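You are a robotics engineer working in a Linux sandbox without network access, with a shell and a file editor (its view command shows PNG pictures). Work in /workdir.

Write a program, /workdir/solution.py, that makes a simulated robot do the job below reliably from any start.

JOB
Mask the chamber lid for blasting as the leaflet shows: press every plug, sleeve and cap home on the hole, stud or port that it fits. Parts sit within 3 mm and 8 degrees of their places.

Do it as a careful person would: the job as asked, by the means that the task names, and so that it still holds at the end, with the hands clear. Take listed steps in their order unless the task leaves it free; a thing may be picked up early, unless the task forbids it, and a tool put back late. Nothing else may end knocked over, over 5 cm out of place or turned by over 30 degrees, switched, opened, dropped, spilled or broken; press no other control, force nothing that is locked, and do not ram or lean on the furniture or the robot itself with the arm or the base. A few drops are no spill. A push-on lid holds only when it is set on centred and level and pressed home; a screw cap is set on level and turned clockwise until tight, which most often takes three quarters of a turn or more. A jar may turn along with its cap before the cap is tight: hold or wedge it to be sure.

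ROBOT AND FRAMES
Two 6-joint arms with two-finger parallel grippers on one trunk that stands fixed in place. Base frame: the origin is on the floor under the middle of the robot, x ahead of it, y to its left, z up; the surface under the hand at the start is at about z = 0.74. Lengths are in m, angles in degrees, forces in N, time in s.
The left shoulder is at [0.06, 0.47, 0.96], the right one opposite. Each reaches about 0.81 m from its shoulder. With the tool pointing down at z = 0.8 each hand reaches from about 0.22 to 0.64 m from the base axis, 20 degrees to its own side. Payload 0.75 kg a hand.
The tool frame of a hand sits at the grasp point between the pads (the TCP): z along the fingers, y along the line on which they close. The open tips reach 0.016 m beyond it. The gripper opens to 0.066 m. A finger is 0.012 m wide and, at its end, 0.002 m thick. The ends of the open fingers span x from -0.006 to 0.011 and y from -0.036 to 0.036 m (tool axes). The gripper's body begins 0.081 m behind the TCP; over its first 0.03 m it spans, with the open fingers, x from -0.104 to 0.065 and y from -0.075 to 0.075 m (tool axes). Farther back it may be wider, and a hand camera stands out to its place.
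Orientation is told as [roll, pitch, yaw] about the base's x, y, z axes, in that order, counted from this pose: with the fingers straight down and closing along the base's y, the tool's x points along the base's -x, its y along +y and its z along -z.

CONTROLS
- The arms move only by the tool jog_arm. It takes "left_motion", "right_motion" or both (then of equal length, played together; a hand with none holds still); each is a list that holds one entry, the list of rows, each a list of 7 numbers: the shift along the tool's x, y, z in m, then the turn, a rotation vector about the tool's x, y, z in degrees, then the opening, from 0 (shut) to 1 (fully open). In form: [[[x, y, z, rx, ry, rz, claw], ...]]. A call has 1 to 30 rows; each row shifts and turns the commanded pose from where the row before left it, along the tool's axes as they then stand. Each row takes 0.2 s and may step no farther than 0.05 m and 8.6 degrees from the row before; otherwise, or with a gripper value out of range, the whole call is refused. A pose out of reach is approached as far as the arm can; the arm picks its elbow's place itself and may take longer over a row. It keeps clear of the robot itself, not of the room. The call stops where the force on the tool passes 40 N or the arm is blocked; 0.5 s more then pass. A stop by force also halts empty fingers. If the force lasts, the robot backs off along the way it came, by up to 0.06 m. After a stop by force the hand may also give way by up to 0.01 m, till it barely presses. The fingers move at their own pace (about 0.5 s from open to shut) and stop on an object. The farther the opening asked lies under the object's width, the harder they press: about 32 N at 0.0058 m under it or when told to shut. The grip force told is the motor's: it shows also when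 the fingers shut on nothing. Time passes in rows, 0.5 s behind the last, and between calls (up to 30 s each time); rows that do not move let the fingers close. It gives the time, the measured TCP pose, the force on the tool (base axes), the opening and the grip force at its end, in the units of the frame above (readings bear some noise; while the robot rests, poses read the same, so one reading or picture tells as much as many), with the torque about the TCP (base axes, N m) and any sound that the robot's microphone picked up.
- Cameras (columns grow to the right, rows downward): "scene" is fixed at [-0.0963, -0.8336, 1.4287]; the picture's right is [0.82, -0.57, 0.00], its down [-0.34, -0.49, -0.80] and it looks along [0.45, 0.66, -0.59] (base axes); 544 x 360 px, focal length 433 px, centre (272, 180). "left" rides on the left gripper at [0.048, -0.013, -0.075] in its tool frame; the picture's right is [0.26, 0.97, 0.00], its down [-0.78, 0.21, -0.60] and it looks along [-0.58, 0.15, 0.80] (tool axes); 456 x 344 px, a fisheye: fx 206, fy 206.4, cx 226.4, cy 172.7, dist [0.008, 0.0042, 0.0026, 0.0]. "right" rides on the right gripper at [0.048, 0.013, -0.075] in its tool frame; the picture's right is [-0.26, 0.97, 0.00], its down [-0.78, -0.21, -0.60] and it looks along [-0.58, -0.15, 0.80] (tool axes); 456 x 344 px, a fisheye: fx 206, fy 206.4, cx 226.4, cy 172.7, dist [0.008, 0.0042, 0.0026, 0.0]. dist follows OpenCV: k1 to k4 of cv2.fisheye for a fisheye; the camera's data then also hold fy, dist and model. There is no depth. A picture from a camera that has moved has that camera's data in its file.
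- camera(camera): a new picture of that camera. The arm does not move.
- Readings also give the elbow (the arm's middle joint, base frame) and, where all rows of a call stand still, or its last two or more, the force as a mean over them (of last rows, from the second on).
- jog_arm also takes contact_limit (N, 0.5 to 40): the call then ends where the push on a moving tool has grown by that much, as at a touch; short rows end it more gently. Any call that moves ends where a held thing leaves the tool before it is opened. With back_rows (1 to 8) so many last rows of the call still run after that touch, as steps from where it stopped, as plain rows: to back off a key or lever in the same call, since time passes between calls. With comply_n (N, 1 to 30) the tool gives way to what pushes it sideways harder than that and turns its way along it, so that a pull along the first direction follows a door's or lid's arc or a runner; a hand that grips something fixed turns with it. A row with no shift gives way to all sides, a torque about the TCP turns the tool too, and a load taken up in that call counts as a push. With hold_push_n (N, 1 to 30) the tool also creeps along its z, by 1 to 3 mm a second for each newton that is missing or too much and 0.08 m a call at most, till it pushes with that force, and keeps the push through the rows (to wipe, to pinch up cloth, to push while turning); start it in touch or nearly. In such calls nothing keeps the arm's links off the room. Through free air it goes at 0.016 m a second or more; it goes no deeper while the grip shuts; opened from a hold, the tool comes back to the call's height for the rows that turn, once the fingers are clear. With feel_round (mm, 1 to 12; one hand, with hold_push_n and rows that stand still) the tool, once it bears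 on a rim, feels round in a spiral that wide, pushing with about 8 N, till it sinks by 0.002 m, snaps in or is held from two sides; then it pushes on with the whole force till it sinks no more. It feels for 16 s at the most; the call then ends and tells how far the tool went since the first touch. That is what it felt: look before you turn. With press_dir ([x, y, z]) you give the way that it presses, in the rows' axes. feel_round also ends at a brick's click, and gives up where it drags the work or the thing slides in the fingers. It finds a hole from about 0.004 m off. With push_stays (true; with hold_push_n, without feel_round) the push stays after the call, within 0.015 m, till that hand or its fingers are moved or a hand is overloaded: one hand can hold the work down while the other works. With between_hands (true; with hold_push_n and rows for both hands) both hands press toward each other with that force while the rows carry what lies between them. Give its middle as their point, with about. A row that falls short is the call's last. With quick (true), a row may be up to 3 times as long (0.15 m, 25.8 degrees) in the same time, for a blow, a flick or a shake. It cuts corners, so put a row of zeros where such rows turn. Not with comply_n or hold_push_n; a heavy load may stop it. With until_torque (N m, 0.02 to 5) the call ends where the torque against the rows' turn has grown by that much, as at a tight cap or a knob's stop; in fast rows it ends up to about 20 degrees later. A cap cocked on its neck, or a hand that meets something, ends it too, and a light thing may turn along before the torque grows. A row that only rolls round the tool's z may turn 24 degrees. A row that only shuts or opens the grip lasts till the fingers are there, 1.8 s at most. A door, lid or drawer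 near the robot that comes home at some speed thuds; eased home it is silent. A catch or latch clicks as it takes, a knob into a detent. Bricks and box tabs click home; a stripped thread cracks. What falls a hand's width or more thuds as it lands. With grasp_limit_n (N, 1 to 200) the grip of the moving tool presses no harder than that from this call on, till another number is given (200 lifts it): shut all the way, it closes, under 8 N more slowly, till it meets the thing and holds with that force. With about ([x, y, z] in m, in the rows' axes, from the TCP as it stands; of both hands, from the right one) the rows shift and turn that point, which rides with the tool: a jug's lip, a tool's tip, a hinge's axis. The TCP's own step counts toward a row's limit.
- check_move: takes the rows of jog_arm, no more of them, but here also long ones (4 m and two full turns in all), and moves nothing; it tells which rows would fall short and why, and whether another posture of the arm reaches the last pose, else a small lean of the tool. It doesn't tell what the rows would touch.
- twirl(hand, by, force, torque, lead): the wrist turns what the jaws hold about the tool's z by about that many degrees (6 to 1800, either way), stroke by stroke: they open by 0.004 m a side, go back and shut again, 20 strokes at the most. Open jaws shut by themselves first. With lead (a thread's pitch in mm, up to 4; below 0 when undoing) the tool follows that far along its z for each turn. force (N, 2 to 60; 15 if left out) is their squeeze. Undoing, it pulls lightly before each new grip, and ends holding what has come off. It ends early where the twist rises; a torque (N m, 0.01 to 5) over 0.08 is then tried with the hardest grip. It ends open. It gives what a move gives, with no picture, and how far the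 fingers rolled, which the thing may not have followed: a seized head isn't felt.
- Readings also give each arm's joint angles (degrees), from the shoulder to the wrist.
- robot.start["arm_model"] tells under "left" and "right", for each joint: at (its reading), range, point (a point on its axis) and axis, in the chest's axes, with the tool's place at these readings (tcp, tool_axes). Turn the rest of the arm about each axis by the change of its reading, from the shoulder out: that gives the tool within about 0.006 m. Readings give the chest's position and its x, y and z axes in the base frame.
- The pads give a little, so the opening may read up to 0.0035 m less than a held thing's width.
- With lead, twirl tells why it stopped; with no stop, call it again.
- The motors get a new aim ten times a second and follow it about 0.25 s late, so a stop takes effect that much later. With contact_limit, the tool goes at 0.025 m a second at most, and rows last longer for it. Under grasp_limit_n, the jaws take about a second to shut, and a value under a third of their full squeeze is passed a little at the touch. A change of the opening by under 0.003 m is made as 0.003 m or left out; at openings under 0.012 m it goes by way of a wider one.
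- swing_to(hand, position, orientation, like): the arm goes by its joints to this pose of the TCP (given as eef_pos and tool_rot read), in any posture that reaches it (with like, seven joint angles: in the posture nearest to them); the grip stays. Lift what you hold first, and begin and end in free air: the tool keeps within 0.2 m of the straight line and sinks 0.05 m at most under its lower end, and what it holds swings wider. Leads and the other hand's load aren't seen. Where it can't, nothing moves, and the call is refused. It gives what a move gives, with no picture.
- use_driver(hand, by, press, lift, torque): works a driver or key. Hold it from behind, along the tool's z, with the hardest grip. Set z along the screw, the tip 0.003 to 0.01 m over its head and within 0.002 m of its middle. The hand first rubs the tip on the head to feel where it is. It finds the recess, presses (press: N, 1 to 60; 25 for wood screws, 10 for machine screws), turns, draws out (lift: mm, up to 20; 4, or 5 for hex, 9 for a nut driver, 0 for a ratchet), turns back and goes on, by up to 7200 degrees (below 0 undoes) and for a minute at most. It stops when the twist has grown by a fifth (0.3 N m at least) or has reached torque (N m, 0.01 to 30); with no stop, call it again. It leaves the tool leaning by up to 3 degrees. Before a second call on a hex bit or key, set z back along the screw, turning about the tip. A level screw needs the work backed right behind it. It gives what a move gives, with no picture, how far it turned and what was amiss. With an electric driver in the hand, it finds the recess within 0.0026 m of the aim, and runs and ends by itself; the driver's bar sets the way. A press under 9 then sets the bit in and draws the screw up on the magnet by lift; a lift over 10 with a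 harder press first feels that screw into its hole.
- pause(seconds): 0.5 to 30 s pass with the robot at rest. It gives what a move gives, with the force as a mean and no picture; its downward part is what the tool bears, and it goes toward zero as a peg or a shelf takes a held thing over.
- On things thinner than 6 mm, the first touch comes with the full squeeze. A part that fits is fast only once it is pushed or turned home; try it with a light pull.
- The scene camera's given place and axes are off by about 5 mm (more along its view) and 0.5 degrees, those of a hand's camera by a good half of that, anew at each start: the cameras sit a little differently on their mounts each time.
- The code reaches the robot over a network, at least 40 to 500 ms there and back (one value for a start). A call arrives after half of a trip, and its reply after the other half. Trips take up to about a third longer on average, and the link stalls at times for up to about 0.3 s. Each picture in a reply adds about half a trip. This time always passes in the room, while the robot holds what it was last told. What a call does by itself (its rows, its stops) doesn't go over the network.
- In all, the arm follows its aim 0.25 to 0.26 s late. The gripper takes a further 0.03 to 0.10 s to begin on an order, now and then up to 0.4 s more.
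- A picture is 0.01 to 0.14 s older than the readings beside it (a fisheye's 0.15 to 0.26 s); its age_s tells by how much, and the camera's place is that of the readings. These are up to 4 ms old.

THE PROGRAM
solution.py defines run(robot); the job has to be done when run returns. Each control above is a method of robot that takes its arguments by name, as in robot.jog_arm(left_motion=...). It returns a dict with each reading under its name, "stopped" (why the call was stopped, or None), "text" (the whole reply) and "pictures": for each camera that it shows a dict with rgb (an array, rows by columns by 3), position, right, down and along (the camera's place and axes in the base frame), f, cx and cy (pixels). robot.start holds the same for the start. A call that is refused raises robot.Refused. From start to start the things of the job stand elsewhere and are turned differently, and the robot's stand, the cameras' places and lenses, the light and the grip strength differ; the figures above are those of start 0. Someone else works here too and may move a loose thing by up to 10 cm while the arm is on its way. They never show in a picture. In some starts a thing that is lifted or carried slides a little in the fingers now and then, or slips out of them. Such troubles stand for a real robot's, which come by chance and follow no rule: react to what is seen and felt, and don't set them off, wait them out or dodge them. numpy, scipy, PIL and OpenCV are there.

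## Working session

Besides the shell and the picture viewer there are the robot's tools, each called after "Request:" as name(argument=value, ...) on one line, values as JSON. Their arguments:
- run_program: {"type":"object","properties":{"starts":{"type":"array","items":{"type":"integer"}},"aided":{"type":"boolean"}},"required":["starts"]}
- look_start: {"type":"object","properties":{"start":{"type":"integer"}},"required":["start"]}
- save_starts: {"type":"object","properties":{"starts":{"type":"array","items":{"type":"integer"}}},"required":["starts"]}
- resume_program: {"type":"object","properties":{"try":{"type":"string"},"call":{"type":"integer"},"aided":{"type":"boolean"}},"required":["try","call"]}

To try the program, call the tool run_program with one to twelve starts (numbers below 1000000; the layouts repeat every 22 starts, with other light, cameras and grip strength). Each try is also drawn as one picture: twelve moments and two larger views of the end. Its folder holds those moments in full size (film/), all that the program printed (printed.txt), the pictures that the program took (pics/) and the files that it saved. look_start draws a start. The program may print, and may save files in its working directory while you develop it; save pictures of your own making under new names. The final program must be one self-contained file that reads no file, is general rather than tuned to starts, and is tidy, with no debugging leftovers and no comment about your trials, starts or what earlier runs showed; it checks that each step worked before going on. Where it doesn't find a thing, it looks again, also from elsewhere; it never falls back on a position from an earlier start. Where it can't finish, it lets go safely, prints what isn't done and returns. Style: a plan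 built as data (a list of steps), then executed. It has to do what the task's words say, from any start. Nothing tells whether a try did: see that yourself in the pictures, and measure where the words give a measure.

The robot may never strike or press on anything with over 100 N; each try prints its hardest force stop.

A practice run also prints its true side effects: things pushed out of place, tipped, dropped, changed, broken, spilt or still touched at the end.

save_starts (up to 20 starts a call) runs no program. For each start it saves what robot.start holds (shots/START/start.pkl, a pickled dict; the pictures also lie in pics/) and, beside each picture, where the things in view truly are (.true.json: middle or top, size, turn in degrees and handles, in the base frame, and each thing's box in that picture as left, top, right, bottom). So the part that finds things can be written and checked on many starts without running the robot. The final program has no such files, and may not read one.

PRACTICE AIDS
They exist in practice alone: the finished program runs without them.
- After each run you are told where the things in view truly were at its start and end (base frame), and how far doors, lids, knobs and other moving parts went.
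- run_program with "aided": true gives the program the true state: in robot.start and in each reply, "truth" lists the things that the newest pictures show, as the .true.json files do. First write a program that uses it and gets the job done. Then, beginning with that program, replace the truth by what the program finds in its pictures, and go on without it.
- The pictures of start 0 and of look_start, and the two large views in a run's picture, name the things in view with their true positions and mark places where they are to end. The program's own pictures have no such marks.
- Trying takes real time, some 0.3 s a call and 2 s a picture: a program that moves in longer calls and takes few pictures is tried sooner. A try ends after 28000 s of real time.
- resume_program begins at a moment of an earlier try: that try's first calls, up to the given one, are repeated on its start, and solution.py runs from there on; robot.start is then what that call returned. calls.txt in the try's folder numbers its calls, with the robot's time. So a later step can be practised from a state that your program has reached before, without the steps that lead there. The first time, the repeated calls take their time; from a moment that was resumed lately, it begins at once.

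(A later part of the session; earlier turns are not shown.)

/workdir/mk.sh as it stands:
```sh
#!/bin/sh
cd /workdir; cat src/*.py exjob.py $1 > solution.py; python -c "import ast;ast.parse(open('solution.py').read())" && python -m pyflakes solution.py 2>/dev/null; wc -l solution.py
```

```bash
cd /workdir && ./mk.sh && cat src/10_geometry.py src/38_space.py src/40_arm.py
```

```text
2160 solution.py
"""Masks the chamber lid: plugs, sleeves and caps are found, turned upright and pressed home."""
import functools
import itertools
from dataclasses import dataclass, replace

import cv2
import numpy as np
from scipy.sparse.csgraph import dijkstra
from scipy.spatial.transform import Rotation

MM = 0.001
DEG = np.pi / 180
EX, EY, EZ = np.eye(3)


# ---------------------------------------------------------------- rigid geometry

def unit(v):
    v = np.asarray(v, float)
    return v / (np.linalg.norm(v, axis=-1, keepdims=True) + 1e-12)


def rot(vector):
    """Rotation matrix of a rotation vector."""
    return cv2.Rodrigues(np.asarray(vector, float))[0]


def rotvec(matrix):
    return Rotation.from_matrix(matrix).as_rotvec()


def frame(rotation=None, position=None):
    T = np.eye(4)
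    if rotation is not None:
        T[:3, :3] = rotation
    if position is not None:
        T[:3, 3] = position
    return T


def spun(axis, angles):
    """Frames turned about an axis, one for each angle."""
    cross = np.zeros((4, 4))
    cross[:3, :3] = np.cross(np.eye(3), axis)
    angles = np.asarray(angles, float)[..., None, None]
    return np.eye(4) + np.sin(angles) * cross + (1 - np.cos(angles)) * (cross @ cross)


def inverse(T):
    return np.linalg.inv(T)


def apply(T, points):
    return np.asarray(points, float) @ T[:3, :3].T + T[:3, 3]


def shifted(T, offset):
    moved = np.array(T)
    moved[..., :3, 3] += offset
    return moved


def twist(x):
    """Frame of six numbers: a rotation vector and a shift."""
    return frame(rot(x[:3]), x[3:6])


def untwist(T):
    return np.r_[rotvec(T[:3, :3]), T[:3, 3]]


def angle_between(a, b):
    return float(np.arccos(np.clip(unit(a) @ unit(b), -1, 1)))


def turn_onto(a, b):
    """The least rotation that takes direction a to direction b."""
    return rot(unit(np.cross(a, b)) * angle_between(a, b))


def heading(angle):
    return np.array([np.cos(angle), np.sin(angle), 0.0])


def circle(radius, count, z=0.0):
    a = np.arange(count) * 2 * np.pi / count
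    return np.stack([radius * np.cos(a), radius * np.sin(a), np.full(count, z)], 1)


# ---------------------------------------------------------------- arm kinematics
# Joints: waist, shoulder, elbow, forearm roll, wrist pitch, wrist roll, all in the right arm's sense.

SIDES = ("left", "right")
TOOL_DOWN = frame(np.diag([-1.0, 1.0, -1.0]))
SHOULDER = {"left": np.array([0.06, 0.47, 0.96]), "right": np.array([0.06, -0.47, 0.96])}
JOINT_SENSE = {"left": np.array([-1, 1, 1, -1, 1, -1]), "right": np.ones(6)}
JOINT_AXES = np.array([EZ, EY, EY, EZ, EY, EZ])
UPPER_ARM, FOREARM, HAND_LENGTH = np.array([0.05955, 0.0, 0.3]), 0.3, 0.1998
LINKS = [frame(None, link) for link in (0, UPPER_ARM, 0, FOREARM * EZ, 0, HAND_LENGTH * EZ)]


def chain(side, q):
    """The frame at the end of each link, from the shoulder to the tool."""
    frames = [frame(None, SHOULDER[side])]
    for k, (axis, link) in enumerate(zip(JOINT_AXES, LINKS)):
        frames.append(frames[-1] @ spun(axis, q[..., k]) @ link)
    return frames


def forward(side, q):
    return chain(side, q)[-1]


def jacobian(side, q, point=(0, 0, 0)):
    """Rows: the shift of a point given in the tool's frame, then the tool's turn, for each joint's turn."""
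    frames = np.array(chain(side, q))
    axes = np.einsum("kij,kj->ki", frames[:-1, :3, :3], JOINT_AXES)
    return np.vstack([np.cross(axes, apply(frames[-1], point) - frames[:-1, :3, 3]).T, axes.T])


def joints_for(side, T):
    """Elbow-up joint angles for tool frames; NaN where one is out of reach."""
    x, y, z = np.moveaxis(T[..., :3, 3] - HAND_LENGTH * T[..., :3, 2] - SHOULDER[side], -1, 0)
    upper, crank = np.linalg.norm(UPPER_ARM), np.arctan2(UPPER_ARM[0], UPPER_ARM[2])
    cosine = (x * x + y * y + z * z - upper ** 2 - FOREARM ** 2) / (2 * upper * FOREARM)
    bend = np.arccos(np.where(abs(cosine) < 1, cosine, np.nan))
    waist = np.arctan2(y, x)
    lift = np.arctan2(np.hypot(x, y), z) - np.arctan2(FOREARM * np.sin(bend), upper + FOREARM * cosine)
    M = spun(EY, -lift - bend) @ spun(EZ, -waist) @ T
    return np.stack([waist, lift - crank, bend + crank, np.arctan2(M[..., 1, 2], M[..., 0, 2]),
                     np.arccos(np.clip(M[..., 2, 2], -1, 1)), np.arctan2(M[..., 2, 1], -M[..., 2, 0])], -1)


def gravity_torque(side, q):
    """Roughly what each joint carries of the arm's own weight (N m)."""
    frames = np.array(chain(side, q))
    axes, points = np.einsum("kij,kj->ki", frames[:-1, :3, :3], JOINT_AXES), frames[:, :3, 3]
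    masses = ((0.4 * points[1] + 0.6 * points[2], 0.8, 2), ((points[2] + points[4]) / 2, 0.7, 3),
              (apply(frames[-1], -0.11 * EZ), 0.9, 6))
    torque = np.zeros(6)
    for centre, mass, carriers in masses:
        moments = np.cross(centre - points[:carriers], -9.8 * mass * EZ)
        torque[:carriers] += (axes[:carriers] * moments).sum(1)
    return torque


# ---------------------------------------------------------------- room for the hand

PAD_MIDDLE, FINGER_TIP = 3.7 * MM, 15.7 * MM
FINGER = np.array([[15.7, -1.3, 8.7, 0, 2], [0, -6.3, 12, 1.2, 9], [-20, -14, 18.5, 2.7, 18],
                   [-48, -27, 28, 5, 27], [-72, -23, 23, 6, 31]]) * MM
HAND_BLOCKS = np.array([[[-74, -26, 14, -75, -40], [-100, -40, 25, -75, -40]],
                        [[-74, -26, 14, 40, 75], [-100, -40, 25, 40, 75]],
                        [[-74, -27, 27, -40, 40], [-100, -40, 27, -40, 40]],
                        [[-70, 38, 56, -24, 24], [-85, 27, 64, -24, 24]],
                        [[-102, -106, -96, -24, 24], [-120, -112, -55, -24, 24]],
                        [[-120, -112, -40, -24, 24], [-136, -85, -40, -24, 24]],
                        [[-100, -40, 22, -26, 26], [-160, -40, 22, -26, 26]],
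                        [[-160, -28, 28, -28, 28], [-230, -28, 28, -28, 28]]]) * MM
FOREARM_BLOCKS = np.array([[[z, -28, 28, -28, 28], [z - 70, -28, 28, -28, 28]] for z in (0, -70, -140)]) * MM


def skin(block):
    """Points on the surface of a block that is given by its two ends, each as (z, x from, x to, y from, y to)."""
    steps = np.linspace(0, 1, 5)
    grid = np.array([p for p in itertools.product(steps, repeat=3) if 0 in p or 1 in p])
    z, x0, x1, y0, y1 = (block[0] + grid[:, 2:] * (block[1] - block[0])).T
    return np.stack([x0 + grid[:, 0] * (x1 - x0), y0 + grid[:, 1] * (y1 - y0), z], 1)


def finger_skins(opening):
    return np.array([(skin(FINGER[k:k + 2]) + opening / 2 * EY) * [1, sense, 1]
                     for k in range(len(FINGER) - 1) for sense in (1, -1)])


BODY_SKINS, FOREARM_SKINS = (np.array([skin(block) for block in blocks]) for blocks in (HAND_BLOCKS, FOREARM_BLOCKS))
HAND_MARGINS = np.r_[np.repeat([0.5, 1.5, 2.5, 3], 2), [4] * len(HAND_BLOCKS)] * MM


def box_distance(points, half, corner):
    """Signed distance to boxes whose upright edges are rounded by `corner`."""
    over = abs(points) - half
    x, y, z = over[..., 0] + corner, over[..., 1] + corner, over[..., 2]
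    flat = np.hypot(np.maximum(x, 0), np.maximum(y, 0)) + np.minimum(np.maximum(x, y), 0) - corner
    return np.hypot(np.maximum(flat, 0), np.maximum(z, 0)) + np.minimum(np.maximum(flat, z), 0)


def post(T, half_x, half_y, low, high, corner=0.0):
    """A solid along the z axis of T: its frame, half size and corner radius."""
    return T @ frame(None, (low + high) / 2 * EZ), np.array([half_x, half_y, (high - low) / 2]), corner


def pillar(T, radius, low, high):
    return post(T, radius, radius, low, high, radius)


def piece_solids(kind, T):
    return [post(T, *piece.max(0)[:2], piece[:, 2].min(), piece[:, 2].max(), piece[:, 0].max() * kind.round)
            for piece in kind.pieces]


def lid_solids(lid, seats):
    solids = [post(lid, *LID_HALF, -LID_HEIGHT, 0, LID_CORNER), post(lid, 0.062, 0.138, -LID_HEIGHT, -0.026)]
    for seat in seats:
        mouth = lid @ seat.mouth
        if seat.kind is SLEEVE:
            solids.append(pillar(mouth, 0.004, -seat.sink, 0))
        elif seat.kind is SLOT_PLUG:
            solids.append(post(mouth, 0.01, 0.022, -0.012, 0))
        elif seat.sink:
            solids.append(pillar(mouth, seat.rings[-1][0], -0.045, 0))
        if seat.filled:
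            solids += piece_solids(seat.kind, lid @ seat.home)
    return solids


class Space:
    """Solids that the arm keeps clear of."""

    def __init__(self, solids):
        poses, self.half, self.corner = (np.array(column) for column in zip(*solids))
        self.back = inverse(poses)

    def distance(self, points):
        """From each point to the nearest solid."""
        local = np.einsum("sij,...j->...si", self.back[:, :3, :3], points) + self.back[:, :3, 3]
        return box_distance(local, self.half, self.corner).min(-1)

    def blocks(self, eyes, points, margin=0.0):
        """Whether the solids, taken as boxes grown by the margin, cut the lines from the eyes to the points."""
        start, end = (np.einsum("sij,...j->...si", self.back[:, :3, :3], p) + self.back[:, :3, 3] for p in (eyes, points))
        first, second = ((sense * (self.half + margin) - start) / (end - start + 1e-12) for sense in (1, -1))
        enter, leave = np.minimum(first, second).max(-1), np.maximum(first, second).min(-1)
        return ((enter < leave) & (enter < 1) & (leave > 0)).any(-1)

    def gap(self, frames, skins, margins, enough):
        """For each frame, the least room beyond their margins that the skins have, up to `enough`."""
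        least = np.full(len(frames), enough)
        if not len(frames):
            return least
        middles = skins.mean(1)
        reach = np.linalg.norm(skins - middles[:, None], axis=2).max(1) + margins + enough
        centres = middles @ frames[:, :3, :3].swapaxes(1, 2) + frames[:, None, :3, 3]
        low, high = centres.min((0, 1)), centres.max((0, 1))
        near = box_distance(self.back[:, :3] @ np.r_[(low + high) / 2, 1], self.half, self.corner)
        for s in np.flatnonzero(near < np.linalg.norm(high - low) / 2 + reach.max()):
            f, k = np.nonzero(box_distance(apply(self.back[s], centres), self.half[s], self.corner[s]) < reach)
            local = self.back[s] @ frames[f]
            points = skins[k] @ local[:, :3, :3].swapaxes(1, 2) + local[:, None, :3, 3]
            np.minimum.at(least, f, box_distance(points, self.half[s], self.corner[s]).min(1) - margins[k])
        return least

    def arm_gap(self, side, q, opening, enough, load=None):
        """The room round the forearm, the hand and its load (a skin) at each of these true joint angles."""
        frames = chain(side, q)
        skins, margins = np.vstack([finger_skins(opening), BODY_SKINS]), HAND_MARGINS
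        if load is not None:
            skins, margins = np.vstack([skins, load[None]]), np.r_[margins, 0]
        return np.minimum(self.gap(frames[-1], skins, margins, enough),
                          self.gap(frames[4], FOREARM_SKINS, np.full(len(FOREARM_SKINS), 6 * MM), enough))


LEAFLET_HALF, LEAFLET_LEAN = 0.21, 26 * DEG
BAR_HEIGHT = 0.014
BARS_HALF = (np.array([0.015, 0.091]), np.array([0.017, 0.0755]))
BENCH = post(np.eye(4), 2, 2, 0, BENCH_Z)


def leaflet_marks():
    """Marks along the foot and the lower sides of the leaning card, whose frame lies in the middle of its foot."""
    along = np.linspace(-LEAFLET_HALF + 0.01, LEAFLET_HALF - 0.01, 40)
    rows = [(x, y, height, weight / 160) for y in along
            for x, height, weight in ((-0.006, 0, -1), (-0.014, 0, -1), (0.006, 0.012, 1), (0.015, 0.03, 1))]
    rows += [(height * np.tan(LEAFLET_LEAN), sense * (LEAFLET_HALF + out), height, -np.sign(out) / 32)
             for height in (0.012, 0.03, 0.06, 0.1) for sense in (1, -1) for out in (-0.014, -0.006, 0.006, 0.014)]
    return np.array(rows)


def leaflet_solid(foot):
    """The card and the room behind it."""
    return post(foot @ spun(EY, LEAFLET_LEAN) @ frame(None, 0.09 * EX), 0.095, LEAFLET_HALF + 0.008, 0, 0.305)


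# ---------------------------------------------------------------- moving an arm

FULL_OPENING = 0.066
JOINT_STIFFNESS = np.array([43.0, 365.0, 345.0, 60.0, 170.0, 20.0])
PRESS_STIFFNESS = np.array([60.0, 245.0, 245.0, 40.0, 100.0, 30.0])
JOINT_FRICTION = np.array([0.29, 0.14, 0.2, 0.1, 0.1, 0.3]) * DEG
LOAD_FRICTION = np.array([0.0, 0.51, 0.42, 0.2, 0.5, 0.0])
JOINT_LOW = np.array([-170, -98, 24, -165, 14, -168]) * DEG
JOINT_HIGH = np.array([170, 70.2, 165, 165, 121, 168]) * DEG
PARKED = np.array([0, -20, 110, 0, 90, 0]) * DEG
ROLL = np.eye(6)[5]
EASE = np.array([0.3, 0.2, 0.3, 0.7, 0.7, 0.0]) ** 2
ROOMY = 16 * MM
GAZE = 16 * DEG
STAND_CORNER = np.array([0.13, 0.81])
HAND_BALLS = np.array([[0, -30, -70, 102], [0, 30, -70, 102], [-100, 0, -120, 70], [-40, -60, -120, 70],
                       [-40, 60, -120, 70], [0, 0, -200, 102], [0, 0, -20, 88]]) * MM


def clear_of_robot(side, q):
    """Whether the hand keeps the distance from the stand and from its own arm's foot that the robot asks for."""
    T = forward(side, q)
    balls = HAND_BALLS[:, :3] @ T[..., :3, :3].swapaxes(-1, -2) + T[..., None, :3, 3]
    stand = np.linalg.norm(np.maximum(balls[..., ::2] - STAND_CORNER, 0), axis=-1)
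    foot = balls - SHOULDER[side]
    foot[..., 2] = np.maximum(foot[..., 2], 0)
    return (np.minimum(stand, np.linalg.norm(foot, axis=-1) - 0.065) > HAND_BALLS[:, 3] + 6 * MM).all(-1)


class Arm:
    """One arm. Its joints lag behind their aims by sag and friction, which every move allows for."""

    def __init__(self, robot, side, calibration):
        self.robot, self.side, self.calibration = robot, side, calibration
        self.claw = 1.0
        self.load = None
        self.snaps = 0
        self.learned = np.zeros((2, 6))
        self.note(robot.start)
        self.reset_aim()

    def note(self, reply):
        """Takes the joint angles from a reply, refined by its finer reading of the tool's pose."""
        side = self.side
        turn = Rotation.from_euler("xyz", reply[f"{side}_tool_rot"], degrees=True).as_matrix()
        read = frame(turn, reply[f"{side}_eef_pos"]) @ TOOL_DOWN
        q = np.array(reply[f"{side}_joint angles"])[[0, 1, 3, 4, 5, 6]] * DEG * JOINT_SENSE[side]
        T = forward(side, q)
        miss = np.r_[read[:3, 3] - T[:3, 3], rotvec(read[:3, :3] @ T[:3, :3].T)]
        spread = np.r_[[0.12 * MM] * 3, [0.05 * DEG] * 3]
        J = jacobian(side, q) / spread[:, None]
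        self.q = q + np.linalg.solve(J.T @ J + np.eye(6) / (0.04 * DEG) ** 2, J.T @ (miss / spread))
        self.opening = reply[f"{side}_opening"]
        self.torques = jacobian(side, self.q).T @ np.r_[reply[f"{side}_ft_force"], reply[f"{side}_moment"]]
        self.snaps += any("heard" in line and "snap" in line for line in reply["text"].splitlines())
        self.reply = reply

    @property
    def offsets(self):
        return self.calibration.offsets(self.side)

    @property
    def pose(self):
        return self.calibration.tool(self.side, self.q)

    @property
    def parked(self):
        return abs(self.q - PARKED).max() < 5 * DEG

    def joints(self, T):
        """The joint readings at which the tool truly has these frames; NaN where it can't."""
        q = joints_for(self.side, T) - self.offsets
        allowed = ((q > JOINT_LOW) & (q < JOINT_HIGH)).all(-1) & clear_of_robot(self.side, q)
        return np.where(allowed[..., None], q, np.nan)

    def lag(self, q, ways):
        """Readings minus aims for joints that slide these ways (from -1 to 1)."""
        sag = gravity_torque(self.side, q) / JOINT_STIFFNESS
        learned = (self.learned[0] * (1 - ways) + self.learned[1] * (1 + ways)) / 2
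        return sag - ways * (JOINT_FRICTION + LOAD_FRICTION * abs(sag)) + learned

    def reset_aim(self):
        """Gives the robot an absolute aim at the present place, so that the aim is known exactly."""
        self.aim = self.q - self.lag(self.q, np.zeros(6))
        T = forward(self.side, self.aim)
        like = np.insert(self.aim * JOINT_SENSE[self.side] / DEG, 2, 0.0)
        angles = Rotation.from_matrix((T @ TOOL_DOWN)[:3, :3]).as_euler("xyz", degrees=True)
        try:
            self.note(self.robot.swing_to(hand=self.side, position=T[:3, 3].tolist(), orientation=angles.tolist(),
                                          like=like.tolist()))
        except self.robot.Refused:
            self.aim = self.q

    def play(self, aims, still=0, **options):
        """Leads the aim through these joint angles in rows that the robot accepts; tells whether it got through."""
        rows = []
        for aim in aims:
            count = 1
            while True:
                frames = forward(self.side, np.linspace(self.aim, aim, count + 1))
                steps = np.array([untwist(step) for step in inverse(frames[:-1]) @ frames[1:]])
                size = max(np.linalg.norm(steps[:, 3:], axis=1).max() / 0.045,
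                           np.linalg.norm(steps[:, :3], axis=1).max() / (8.2 * DEG),
                           abs(aim - self.aim).max() / count / (12 * DEG))
                if size <= 1:
                    break
                count = int(count * size) + 1
            rows += [[*step[3:], *(step[:3] / DEG), self.claw] for step in steps]
            self.aim = aim
        rows += [[0] * 6 + [self.claw]] * still
        for first in range(0, len(rows), 30):
            part = [[float(value) for value in row] for row in rows[first:first + 30]]
            self.note(self.robot.jog_arm(**{f"{self.side}_motion": [part]}, **options))
            if self.reply["stopped"] or "out of reach" in self.reply["text"]:
                self.reset_aim()
                return False
        return True

    def follow(self, path, still=0, free=True, beyond=0.0):
        """Moves through these joint readings, first taking up the joints' slack; in free air it learns the lag.

        The aims lie `beyond` those that would do in free air.
        """
        ways = [np.zeros(6)]
        for step in np.diff(np.vstack([self.q, path]), axis=0):
            ways.append(np.clip(ways[-1] + step / (0.15 * DEG), -1, 1))
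        aims = [q - self.lag(q, way) for q, way in zip(path, ways[1:])]
        # The controller ignores tiny changes of its aim; a slight roll of the wrist makes it take them up.
        aims[-1:] = [aims[-1] + 1.2 * DEG * ROLL, aims[-1]]
        through = self.play(np.array([self.q - self.lag(self.q, 0.8 * ways[1]), *aims]) + beyond, still)
        if through and free:
            miss = np.clip(self.q - path[-1], -0.5 * DEG, 0.5 * DEG)
            self.learned += 0.45 * miss * [ways[-1] < -0.9, ways[-1] > 0.9]
            self.learned = np.clip(self.learned, -0.7 * DEG, 0.7 * DEG)
        return through

    def paths_to(self, goal):
        """Paths to these joint readings: straight or arched, then by the joints alone, then drawn in."""
        start, end = (self.calibration.tool(self.side, q)[:3, 3] for q in (self.q, goal))
        for style, heights in (("line", (0, 0.02, 0.04, 0.07, 0.1, 0.14)), ("joints", (0, 0.04, 0.08, 0.15)),
                               ("drawn in", (0.1, 0.2, 0.3))):
            for height in heights:
                count = int(max(abs(goal - self.q).max() / (8 * DEG), (np.linalg.norm(end - start) + 2 * height) / 0.03))
                share = (1 - np.cos(np.linspace(0, np.pi, 2 * count + 5)))[1:, None] / 2
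                arch = height * (4 * share * (1 - share)) ** 0.6
                path = self.q + share * (goal - self.q)
                if style == "line":
                    tools = self.calibration.tool(self.side, path)
                    tools[:, :3, 3] = start + share * (end - start) + arch * EZ
                    path = self.joints(tools)
                elif style == "joints":
                    path[:, 1:2] -= arch / 0.5
                else:
                    path[:, 1:3] += arch / 0.3 * (PARKED - path)[:, 1:3]
                smooth = abs(np.diff(np.vstack([self.q, path]), axis=0)).max() < 20 * DEG
                if smooth and clear_of_robot(self.side, path[2:-2]).all():
                    yield path

    def room(self, space, q):
        opening, load = (self.opening, self.load.skin) if self.load else (self.claw * FULL_OPENING, None)
        return space.arm_gap(self.side, q + self.offsets, opening, ROOMY, load)

    def go(self, goal, space, still=0):
        """Travels to these joint readings by the first path that leaves room enough."""
        if not np.isfinite(goal).all():
            return False
        ends = self.room(space, np.array([self.q, goal]))
        best = (-np.inf, None)
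        for path in self.paths_to(goal):
            spare = self.room(space, path).min() - ends.min()
            best = max(best, (spare, path), key=lambda item: item[0])
            if spare > -2 * MM:
                break
        if best[0] + ends.min() < min(ends.min() - 2 * MM, 3 * MM):
            return False
        return self.follow(best[1][1::2], still)

    def slide(self, T, free=True, still=0):
        """Moves the tool straight to a frame close by."""
        start = self.pose
        turn, shift = rotvec(start[:3, :3].T @ T[:3, :3]), T[:3, 3] - start[:3, 3]
        count = int(min(np.linalg.norm(shift) / (3 * MM), 5)) + 1
        shares = np.sin(np.linspace(0, np.pi / 2, count + 1))[1:]
        frames = np.array([shifted(start @ frame(rot(share * turn)), share * shift) for share in shares])
        path = joints_for(self.side, frames) - self.offsets
        return bool(abs(path - self.q).max() < 50 * DEG) and self.follow(path, still, free)

    def settle(self, T, point, tolerance, tries=6):
        """Nudges the tool, mostly by the wrist, till a point on it lies as it would at T, within `tolerance`.

        `tolerance` is a matrix that takes a miss to a length of 1 at the limit.
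        """
        for attempt in range(tries):
            miss = apply(T, point) - apply(self.pose, point)
            if np.linalg.norm(tolerance @ miss) < 1 + 0.15 * attempt:
                return True
            if np.linalg.norm(miss) > 4 * MM:
                self.slide(T)
            else:
                J = tolerance @ jacobian(self.side, self.q + self.offsets, point)[:3] * DEG
                step = EASE * (J.T @ np.linalg.solve((J * EASE) @ J.T + 0.1 * np.eye(3), tolerance @ miss))
                self.follow([self.q + step * DEG])
        return np.linalg.norm(tolerance @ (apply(T, point) - apply(self.pose, point))) < 2.5

    def bear(self, point, force, radius=0.0, centre=None):
        """Leads the aim so that the tool bears this force at a point, and no side load.

        With a radius, the point meanwhile spirals out that far from a centre and in again.
        """
        up, J = unit(force), jacobian(self.side, self.q + self.offsets, point)[:3]
        if not radius:
            aim = self.aim + 0.8 * (self.torques - J.T @ force) / PRESS_STIFFNESS
            return self.play([aim + DEG * ROLL, aim], 1)
        shift = np.zeros(3) if centre is None else centre - apply(self.pose, point)
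        radii = radius * np.interp(np.arange(24), (0, 8, 16, 23), (0.2, 1, 1, 0))
        shifts = shift - (shift @ up) * up + radii[:, None] * np.tile(circle(1, 8), (3, 1)) @ turn_onto(EZ, up).T
        path = self.q + shifts @ np.linalg.solve((J * EASE) @ J.T, J * EASE)
        flutter = np.outer(np.r_[np.arange(24) % 2, 0, 0], 1.2 * DEG * ROLL)
        return self.follow(path, 1, False, flutter - J.T @ force / PRESS_STIFFNESS)

    def relax(self):
        return self.play([self.q - self.lag(self.q, np.zeros(6))], 1)

    def set_jaws(self, opening):
        self.claw = float(np.clip(opening / FULL_OPENING, 0, 1))
        self.play([], 3)

    def look(self):
        picture = Picture(self.robot.camera(camera=self.side)["pictures"][self.side])
        picture.taken = self.side, self.q
        picture.pose = self.calibration.camera(*picture.taken)
        picture.hide(apply(self.pose, finger_skins(self.opening)))
        return picture

    def viewpoints(self, space, target, distance, tilts=(8, 22, 36, 50)):
        """Joint readings from which the camera sees a point, the ways from it to the camera, and their drawbacks."""
        azimuth, tilt, roll = (a.ravel() * DEG for a in np.meshgrid(np.arange(0, 360, 20), tilts, np.arange(0, 360, 30)))
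        cameras = shifted(spun(EZ, azimuth) @ spun(EY, tilt) @ frame(rot(np.pi * EX), distance * EZ)
                          @ spun(EZ, roll) @ spun(EX, -GAZE), target)
        tools = cameras @ inverse(CAMERA_MOUNT[self.side])
        q, eyes = self.joints(tools), cameras[:, :3, 3]
        good = np.flatnonzero(np.isfinite(q[:, 0]) & ~space.blocks(eyes, target + 0.06 * (eyes - target)))
        good = good[self.room(space, q[good]) > 0.8 * ROOMY]
        return q[good], unit(eyes[good] - target), strain(q[good]) + (1 + tools[good, 2, 2]) ** 2 * 4
```

Request:
run_program(starts=[110,111,112,113,114,115,116,117,118,119,122,123])

```text
start 110: the program ran to its end; ended at 2106 s after 834 calls; force stops 0; side effects: none; picture: runs/026_start110/film.png
truly, at the start (base frame, m): small masking plug middle [0.26, 0.234, 0.747], turned -28.0 degrees; small masking plug middle [0.484, 0.042, 0.747], turned -162.0 degrees; small masking plug middle [0.468, 0.143, 0.747], turned 161.0 degrees; large masking plug middle [0.269, -0.126, 0.749], turned 148.0 degrees; large masking plug middle [0.348, -0.503, 0.749], turned -94.0 degrees; large masking plug middle [0.487, -0.315, 0.749], turned 50.0 degrees; stud sleeve middle [0.552, -0.138, 0.747], turned 26.0 degrees; stud sleeve middle [0.329, 0.235, 0.747], turned -11.0 degrees; slot plug middle [0.299, -0.388, 0.749], turned 166.0 degrees; wide port cap middle [0.612, -0.038, 0.747], turned -178.0 degrees; wide port cap middle [0.309, -0.231, 0.747], turned 69.0 degrees; narrow port cap middle [0.317, 0.355, 0.747], turned 40.0 degrees; narrow port cap middle [0.428, -0.403, 0.747], turned -36.0 degrees
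truly, at the end (base frame, m): small masking plug middle [0.499, -0.037, 0.78], turned 106.0 degrees; small masking plug middle [0.391, -0.244, 0.78], turned 119.0 degrees; small masking plug middle [0.391, -0.036, 0.78], turned 144.0 degrees; small masking plug middle [0.499, -0.244, 0.78], turned 61.0 degrees; large masking plug middle [0.397, -0.139, 0.781], turned 126.0 degrees; large masking plug middle [0.397, -0.088, 0.781], turned 170.0 degrees; large masking plug middle [0.397, -0.192, 0.78], turned 135.0 degrees; stud sleeve middle [0.552, -0.137, 0.747], turned 116.0 degrees; stud sleeve middle [0.329, 0.235, 0.747], turned -11.0 degrees; slot plug middle [0.453, -0.639, 0.749], turned 127.0 degrees; wide port cap middle [0.277, -0.031, 0.747], turned 142.0 degrees; wide port cap middle [0.309, -0.231, 0.747], turned 69.0 degrees; narrow port cap middle [0.317, 0.355, 0.747], turned 40.0 degrees; narrow port cap middle [0.428, -0.403, 0.747], turned -36.0 degrees; leaflet middle [0.64, -0.417, 0.873], turned -91.0 degrees

start 111: the simulator could not run this start; take another

start 112: the simulator could not run this start; take another

start 113: the program ran to its end; ended at 1744 s after 723 calls; force stops 1, the hardest at 40 N; side effects: none; picture: runs/026_start113/film.png
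truly, at the start (base frame, m): small masking plug middle [0.465, 0.253, 0.747], turned 44.0 degrees; small masking plug middle [0.324, -0.219, 0.747], turned 146.0 degrees; small masking plug middle [0.535, 0.105, 0.747], turned 166.0 degrees; small masking plug middle [0.363, -0.041, 0.747], turned -170.0 degrees; large masking plug middle [0.296, -0.364, 0.749], turned -162.0 degrees; large masking plug middle [0.322, -0.303, 0.749], turned 43.0 degrees; large masking plug middle [0.266, -0.31, 0.749], turned -36.0 degrees; stud sleeve middle [0.284, 0.089, 0.747], turned -45.0 degrees; stud sleeve middle [0.438, 0.115, 0.747], turned 173.0 degrees; slot plug middle [0.318, -0.112, 0.749], turned 117.0 degrees; wide port cap middle [0.509, 0.193, 0.747], turned -97.0 degrees; wide port cap middle [0.491, -0.433, 0.747], turned 142.0 degrees; narrow port cap middle [0.577, -0.117, 0.747], turned 95.0 degrees; narrow port cap middle [0.374, -0.604, 0.747], turned -159.0 degrees; leaflet middle [0.653, -0.411, 0.873], turned -90.0 degrees
truly, at the end (base frame, m): small masking plug middle [0.499, -0.086, 0.78], turned 88.0 degrees; small masking plug middle [0.499, -0.294, 0.78], turned -100.0 degrees; small masking plug middle [0.391, -0.085, 0.78], turned 89.0 degrees; small masking plug middle [0.391, -0.294, 0.78], turned 142.0 degrees; large masking plug middle [0.397, -0.242, 0.78], turned 160.0 degrees; large masking plug middle [0.397, -0.138, 0.78], turned 159.0 degrees; large masking plug middle [0.397, -0.19, 0.78], turned 131.0 degrees; stud sleeve middle [0.437, -0.246, 0.789], turned 151.0 degrees; stud sleeve middle [0.437, -0.134, 0.789], turned 170.0 degrees; slot plug middle [0.437, -0.19, 0.792], turned 90.0 degrees; wide port cap middle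 [0.483, -0.226, 0.806], turned 103.0 degrees; wide port cap middle [0.483, -0.154, 0.806], turned -58.0 degrees; narrow port cap middle [0.451, -0.301, 0.811], turned 13.0 degrees; narrow port cap middle [0.451, -0.079, 0.811], turned -18.0 degrees; filament middle [0.39, 0.499, 0.756], turned -90.0 degrees; pole rod middle [0.475, 0.589, 0.782], turned -90.0 degrees
Not masked: []

start 114: the simulator could not run this start; take another

start 115: the simulator could not run this start; take another

start 116: the simulator could not run this start; take another

start 117: the simulator could not run this start; take another

start 118: the simulator could not run this start; take another

start 119: the simulator could not run this start; take another

start 122: the simulator could not run this start; take another

start 123: the simulator could not run this start; take another
```

```bash
cd /workdir && ls runs | tail -15; ls runs/026_*; grep -E "^==|press|enter|route|TROUB|STOP|HEARD|REACH|END|LATE|survey|awkward|fetch|rough" runs/026_start113/say.txt
```

```text
024_start17
024_start20
025_start20
026_start110
026_start111
026_start112
026_start113
026_start114
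026_start115
026_start116
026_start117
026_start118
026_start119
026_start122
026_start123
runs/026_start110:
calls.txt
film
film.png
log.pkl
pics
printed.txt
say.txt
solution.py
worlds.pkl

runs/026_start111:
pics
printed.txt
solution.py

runs/026_start112:
pics
printed.txt
solution.py

runs/026_start113:
calls.txt
film
film.png
log.pkl
pics
printed.txt
say.txt
solution.py
worlds.pkl

runs/026_start114:
pics
printed.txt
solution.py

runs/026_start115:
pics
printed.txt
solution.py

runs/026_start116:
pics
printed.txt
solution.py

runs/026_start117:
pics
printed.txt
solution.py

runs/026_start118:
pics
printed.txt
solution.py

runs/026_start119:
pics
printed.txt
solution.py

runs/026_start122:
pics
printed.txt
solution.py

runs/026_start123:
pics
printed.txt
solution.py
survey 59 [4, 3, 2, 1, 2, 2] 2 1 2084
  awkward []
== rear left corner hole 59 t 138.9
 route 59 [21.6, 443.8] 5.4 ['l b-60 l35 w12>seat'] 1s
  enter 85 True [1.0, -0.4, 5.8] tilt 0 F [-13, -7, 7]
  press 89 NO SNAP [0.8, -0.2, 3.3] tilt 2 F [-2, 0, 15]
  press 105 SNAP top [3.1, -0.5, 0.4] F [1, 0, 14]
== rear right corner hole 107 t 252.8
 route 107 [-121.2, -29.1] 5.0 ['r b-60 l35 w12>seat'] 1s
  enter 132 True [-1.7, -0.2, 6.0] tilt 1 F [-4, 7, 9]
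  press 136 NO SNAP [-2.0, 0.3, 4.3] tilt 0 F [2, -4, 12]
  press 145 SNAP top [0.5, -0.3, 1.8] F [-1, 0, 14]
== front left corner hole 147 t 349.8
 route 147 [91.6, 294.7] 5.2 ['l b-60 l35 w12>seat'] 1s
  enter 173 True [1.6, 0.2, 5.5] tilt 1 F [-11, -6, 8]
  press 177 NO SNAP [1.3, 0.2, 3.5] tilt 2 F [2, 0, 12]
  press 187 SNAP top [0.7, -4.3, 0.6] F [0, 1, 19]
== front right corner hole 189 t 450.8
 route 189 [-83.5, 150.4] 8.1 ['r b95 l0 w12>bench', 'r b-50 l45 w12>seat'] 2s
 route 209 [21.7, -379.8] 4.3 ['r b-50 l45 w12>seat'] 1s
  enter 229 True [-0.3, 0.2, 4.2] tilt 0 F [-3, -7, 10]
  press 232 SNAP [-0.7, -0.5, 0.5] tilt 0 F [1, 2, 11]
== middle front hole 235 t 557.0
 route 235 [-177.9, -120.5] 3.9 ['r b-60 l35 w16>seat'] 1s
  enter 253 True [-0.9, 0.6, 5.2] tilt 1 F [0, -7, 10]
  press 257 SNAP [-0.9, 0.1, 1.0] tilt 1 F [1, 4, 9]
== left front hole 260 t 616.3
 route 260 [-123.6, -112.0] 5.8 ['r b-65 l32 w16>seat'] 1s
  enter 281 True [-0.2, 0.4, 6.0] tilt 1 F [-3, -4, 9]
  press 285 NO SNAP [-0.2, -0.1, 5.0] tilt 1 F [2, 3, 12]
  press 296 SNAP top [0.1, -1.0, 0.8] F [0, 0, 20]
== right front hole 298 t 704.8
 route 298 [-149.8, -173.8] 6.9 ['r b95 l0 w16>bench', 'r b-50 l45 w16>seat'] 1s
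 route 315 [21.1, -380.1] 3.8 ['r b-50 l45 w16>seat'] 0s
  enter 341 True [-0.4, 0.1, 5.1] tilt 1 F [-4, -6, 12]
  press 345 NO SNAP [-0.3, -0.4, 4.5] tilt 1 F [2, 3, 11]
  press 355 SNAP top [1.5, 0.7, 1.2] F [1, 0, 16]
== left stud 357 t 846.5
 route 370 [-6.6, 305.4] 7.7 ['l b-90 l0 w14>bench', 'r b-55 l34 w14>seat'] 2s
 route 388 [-169.9, 158.8] 4.1 ['r b-55 l34 w14>seat'] 1s
  enter 417 True [1.0, 0.1, 1.8] tilt 0 F [-2, -3, 5]
  press 420 SNAP [1.3, -0.0, -0.2] tilt 1 F [0, 1, 14]
== right stud 423 t 1025.3
 route 423 [-160.1, 282.4] 8.5 ['l b90 l0 w14>bench', 'r b-55 l34 w14>seat'] 2s
 route 442 [-171.0, 160.5] 4.3 ['r b-55 l35 w14>seat'] 0s
  enter 463 True [1.1, 0.2, 1.3] tilt 0 F [-1, -2, 2]
  press 467 NO SNAP [0.8, -0.1, 1.0] tilt 1 F [0, 1, 13]
  press 479 SNAP top [0.4, 0.2, 0.9] F [-1, 2, 19]
== slot 481 t 1162.4
 route 481 [-126.9, 77.4] 9.1 ['r b-85 l18 w25>bench', 'r b60 l46 w25>seat'] 1s
  !! TROUBLE 494 take the jaws missed a slot plug
 route 497 [-125.6, 80.4] 10.5 ['r b85 l20 w25>bench', 'r b60 l46 w25>seat'] 1s
   STOPPED 510 take stopped in row 2 (right hand): the force on the tool passed its limit at 40 N (the readings are from after the stop); the commanded pose is now the measured one
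  !! TROUBLE 512 take the jaws missed a slot plug
 route 515 [-125.5, 85.2] 10.9 ['r b85 l20 w25>bench', 'r b60 l46 w25>seat'] 1s
 fetch 515 orange [-125.5, 85.2]
  rough 1.0 right lean 0 slope 0 open 53
 route 533 [-170.2, 118.2] 7.9 ['r b65 l40 w25>seat'] 1s
  !! TROUBLE 547 take the jaws missed a slot plug
 route 550 [-191.5, 110.8] 2.5 ['r b-25 l33 w25>seat'] 0s
  enter 575 True [0.1, 0.5, 4.2] tilt 0 F [-5, -3, 13]
  press 579 SNAP [0.1, 0.1, 0.5] tilt 0 F [3, 1, 7]
== left upright port 582 t 1410.3
 route 582 [45.1, -243.9] 2.3 ['r b-5 l4 w47>seat'] 0s
  enter 601 True [0.6, 0.1, 1.7] tilt 0 F [-3, 1, 2]
  press 605 NO SNAP [0.6, -0.1, 1.1] tilt 0 F [3, 0, 13]
  press 617 SNAP top [-1.0, 1.1, 1.4] F [-1, 2, 20]
== right upright port 619 t 1495.1
 route 619 [64.3, 383.0] 5.5 ['l b-5 l4 w47>bench', 'r b0 l0 w47>seat'] 1s
  !! TROUBLE 624 take a wide cap is not as it was seen
 route 627 [63.0, 380.4] 5.4 ['l b-10 l9 w47>bench', 'r b0 l0 w47>seat'] 1s
 route 643 [-172.5, 118.4] 2.2 ['r b0 l0 w47>seat'] 0s
  enter 661 True [0.3, 0.3, 2.3] tilt 0 F [0, 0, 1]
  press 664 SNAP [-0.3, -0.1, 0.0] tilt 0 F [-1, 0, 14]
== left slanted port 667 t 1615.1
 route 667 [-72.5, -415.6] 2.7 ['r b-25 l24 w37>seat'] 0s
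  enter 687 True [-0.2, -0.3, 1.4] tilt 0 F [5, 0, 5]
  press 690 SNAP [-0.3, 0.1, 0.3] tilt 0 F [1, 0, 14]
== right slanted port 693 t 1679.5
 route 693 [132.3, 71.2] 4.3 ['r b15 l14 w37>seat'] 0s
  enter 716 True [0.5, 0.1, 2.6] tilt 0 F [-2, -1, 2]
  press 719 SNAP [-0.0, -0.3, -0.2] tilt 0 F [0, -1, 13]
END 723 t 1744.1 cpu 123 unfilled []
```

```bash
cd /workdir && for d in runs/026_start{111,112,114,115,116,117,118,119,122,123}; do echo $d $(ls $d/pics | wc -l) $(wc -c < $d/printed.txt) $(stat -c %y $d/pics | cut -c12-19) $(ls -t $d/pics | head -1); done; stat -c '%y %n' runs/026_start11{0,3}/{say.txt,solution.py}; df -h /workdir | tail -1; free -m; du -sh runs; ls -la runs/026_start110/log.pkl; grep -E "^==|press|enter|route|TROUB|STOP|HEARD|REACH|END|LATE|survey|awkward|fetch|rough" runs/026_start110/say.txt
```

```text
runs/026_start111 50 0 14:49:02 000_left.json
runs/026_start112 60 0 14:49:10 000_left.json
runs/026_start114 60 0 14:49:19 000_left.json
runs/026_start115 60 0 14:48:51 000_left.json
runs/026_start116 62 0 14:49:04 000_left.json
runs/026_start117 56 0 14:49:02 000_left.json
runs/026_start118 62 0 14:49:16 000_left.json
runs/026_start119 64 0 14:49:05 000_left.json
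runs/026_start122 58 0 14:48:54 000_left.json
runs/026_start123 50 0 14:49:02 000_left.json
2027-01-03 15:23:26.173930816 +0000 runs/026_start110/say.txt
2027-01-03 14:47:03.253887381 +0000 runs/026_start110/solution.py
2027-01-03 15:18:45.449099966 +0000 runs/026_start113/say.txt
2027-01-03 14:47:03.433769959 +0000 runs/026_start113/solution.py
/dev/vda        252G  3.6G   78G   5% /
               total        used        free      shared  buff/cache   available
Mem:            3984         352        3476          13         380        3632
Swap:              0           0           0
2.1G	runs
-rw-r--r-- 1 agent agent 90816883 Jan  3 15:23 runs/026_start110/log.pkl
survey 60 [4, 3, 2, 1, 2, 2] 2 1 2088
  awkward [('red', [166.5, 101.6]), ('green', [94.1, 53.1]), ('orange', [-140.5, -250.5])]
  awkward [('red', [166.5, 101.6]), ('green', [94.1, 53.1]), ('orange', [-140.5, -250.5])]
 fetch 60 red [166.5, 101.6]
  rough 1.6 right lean 32 slope 0 open 57
  awkward [('green', [94.1, 53.1]), ('orange', [-140.5, -250.5])]
  awkward [('green', [94.1, 53.1]), ('orange', [-140.5, -250.5])]
 fetch 81 green [94.1, 53.1]
  rough 2.2 right lean 6 slope 0 open 61
  awkward [('orange', [-140.5, -250.4])]
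  awkward [('orange', [-140.5, -250.4])]
 fetch 101 orange [-140.5, -250.4]
  rough 1.9 right lean 3 slope 0 open 35
  awkward [('orange', [11.4, -501.3])]
  awkward [('orange', [11.4, -501.3])]
 fetch 119 orange [11.4, -501.3]
  rough 1.7 right lean 0 slope 0 open 53
  awkward [('orange', [9.2, -500.5])]
  awkward [('orange', [9.2, -500.5])]
 fetch 137 orange [9.2, -500.5]
  rough 1.7 right lean 0 slope 0 open 53
  awkward [('orange', [9.4, -500.8])]
  awkward [('orange', [9.4, -500.8])]
 fetch 155 orange [9.4, -500.8]
  rough 1.4 right lean 0 slope 0 open 53
  awkward [('orange', [12.2, -499.4])]
  awkward [('orange', [12.2, -499.4])]
 fetch 176 orange [12.2, -499.4]
  rough 1.7 right lean 0 slope 0 open 53
  awkward [('orange', [12.4, -499.5])]
  awkward [('orange', [12.4, -499.5])]
 fetch 193 orange [12.4, -499.5]
  rough 1.7 right lean 0 slope 0 open 53
  awkward [('orange', [8.7, -499.4])]
  awkward [('orange', [8.7, -499.4])]
 fetch 211 orange [8.7, -499.4]
  rough 1.7 right lean 0 slope 0 open 53
  awkward [('orange', [11.0, -499.3])]
  awkward [('orange', [11.0, -499.3])]
 fetch 232 orange [11.0, -499.3]
  rough 1.7 right lean 0 slope 0 open 53
  awkward [('orange', [9.9, -498.7])]
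  awkward [('orange', [9.9, -498.7])]
 fetch 249 orange [9.9, -498.7]
  rough 1.8 right lean 0 slope 0 open 53
  awkward [('orange', [11.2, -500.4])]
  awkward [('orange', [11.2, -500.4])]
 fetch 266 orange [11.2, -500.4]
  rough 1.6 right lean 0 slope 0 open 53
  awkward [('orange', [11.6, -499.7])]
  awkward [('orange', [11.6, -499.7])]
 fetch 286 orange [11.6, -499.7]
  rough 1.7 right lean 0 slope 0 open 53
  awkward [('orange', [9.3, -499.2])]
  awkward [('orange', [9.3, -499.2])]
 fetch 306 orange [9.3, -499.2]
  rough 1.2 right lean 0 slope 0 open 53
  awkward [('orange', [10.9, -499.9])]
  awkward [('orange', [10.9, -499.9])]
 fetch 323 orange [10.9, -499.9]
  rough 1.7 right lean 0 slope 0 open 53
  awkward [('orange', [11.8, -500.8])]
  awkward [('orange', [11.8, -500.8])]
 fetch 340 orange [11.8, -500.8]
  rough 1.7 right lean 0 slope 0 open 53
== rear left corner hole 357 t 897.7
 route 357 [-184.4, 373.7] 4.5 ['l b-60 l35 w12>seat'] 1s
  enter 378 True [1.4, -0.0, 5.6] tilt 0 F [-12, -7, 8]
  press 381 SNAP [-0.6, 0.1, -1.9] tilt 1 F [6, 1, 13]
== rear right corner hole 384 t 959.5
 route 384 [24.2, 282.1] 6.9 ['l b-50 l45 w12>hole', 'r b0 l0 w12>seat'] 2s
  enter 402 True [-2.0, -1.0, 1.4] tilt 0 F [0, 1, 2]
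 route 405 [-48.2, 52.3] 2.0 ['r b0 l0 w12>seat'] 1s
  enter 430 True [-0.5, -0.2, 5.8] tilt 0 F [-2, 4, 11]
  press 434 NO SNAP [-0.5, -0.3, 4.0] tilt 0 F [1, -1, 9]
  press 446 SNAP top [-0.4, 0.8, 2.1] F [1, -1, 14]
== front left corner hole 448 t 1094.0
 route 448 [-163.9, 168.7] 7.7 ['r b-100 l4 w12>bench', 'r b-60 l35 w12>seat'] 2s
 route 466 [10.7, -360.2] 4.2 ['r b-60 l35 w12>seat'] 1s
  enter 493 True [-1.3, 0.8, 6.1] tilt 1 F [-11, -9, 11]
  press 497 NO SNAP [-1.9, 0.2, 5.0] tilt 1 F [1, 1, 13]
  press 511 SNAP top [-1.0, 0.3, 2.2] F [0, -1, 21]
== front right corner hole 513 t 1242.0
 route 513 [38.6, 184.2] 8.6 ['l b-100 l4 w12>bench', 'r b60 l35 w12>seat'] 2s
 route 532 [-170.0, 179.5] 4.4 ['r b60 l35 w12>seat'] 1s
  enter 557 True [-1.9, 0.3, 5.6] tilt 1 F [-2, 6, 9]
  press 561 NO SNAP [-2.0, 0.7, 1.7] tilt 0 F [-1, -3, 10]
  press 570 SNAP top [-0.4, 2.2, 1.4] F [1, 2, 12]
== middle front hole 572 t 1378.9
 route 572 [-176.7, 13.6] 3.8 ['r b-60 l35 w16>seat'] 1s
  enter 594 True [-0.6, -0.6, 6.7] tilt 1 F [-3, -6, 8]
  press 598 NO SNAP [-0.9, -1.0, 5.5] tilt 1 F [2, 1, 13]
  press 612 SNAP top [-0.8, 1.9, 1.8] F [2, 0, 23]
== left front hole 614 t 1482.7
 route 614 [-93.0, -365.4] 3.9 ['r b-55 l39 w16>seat'] 0s
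  enter 639 True [-1.2, -0.4, 6.2] tilt 1 F [-6, -8, 10]
  press 643 NO SNAP [-1.2, -0.8, 4.6] tilt 1 F [1, 2, 13]
  press 653 SNAP top [0.4, -1.3, 2.8] F [1, 2, 14]
== right front hole 655 t 1582.6
 route 655 [42.5, -175.8] 6.5 ['r b-95 l0 w16>bench', 'r b-50 l45 w16>seat'] 2s
 route 672 [-149.7, 10.6] 3.8 ['r b-50 l45 w16>seat'] 0s
  enter 701 True [0.1, -0.3, 5.4] tilt 1 F [-4, -6, 11]
  press 705 NO SNAP [-0.2, -0.5, 3.0] tilt 1 F [1, 2, 9]
  press 716 SNAP top [-0.6, -1.7, 1.4] F [0, 0, 13]
== left stud 718 t 1725.2
LATE
END 834 t 2106.0 cpu 227 unfilled ['left stud', 'right stud', 'slot', 'left upright port', 'right upright port', 'left slanted port', 'right slanted port']
```

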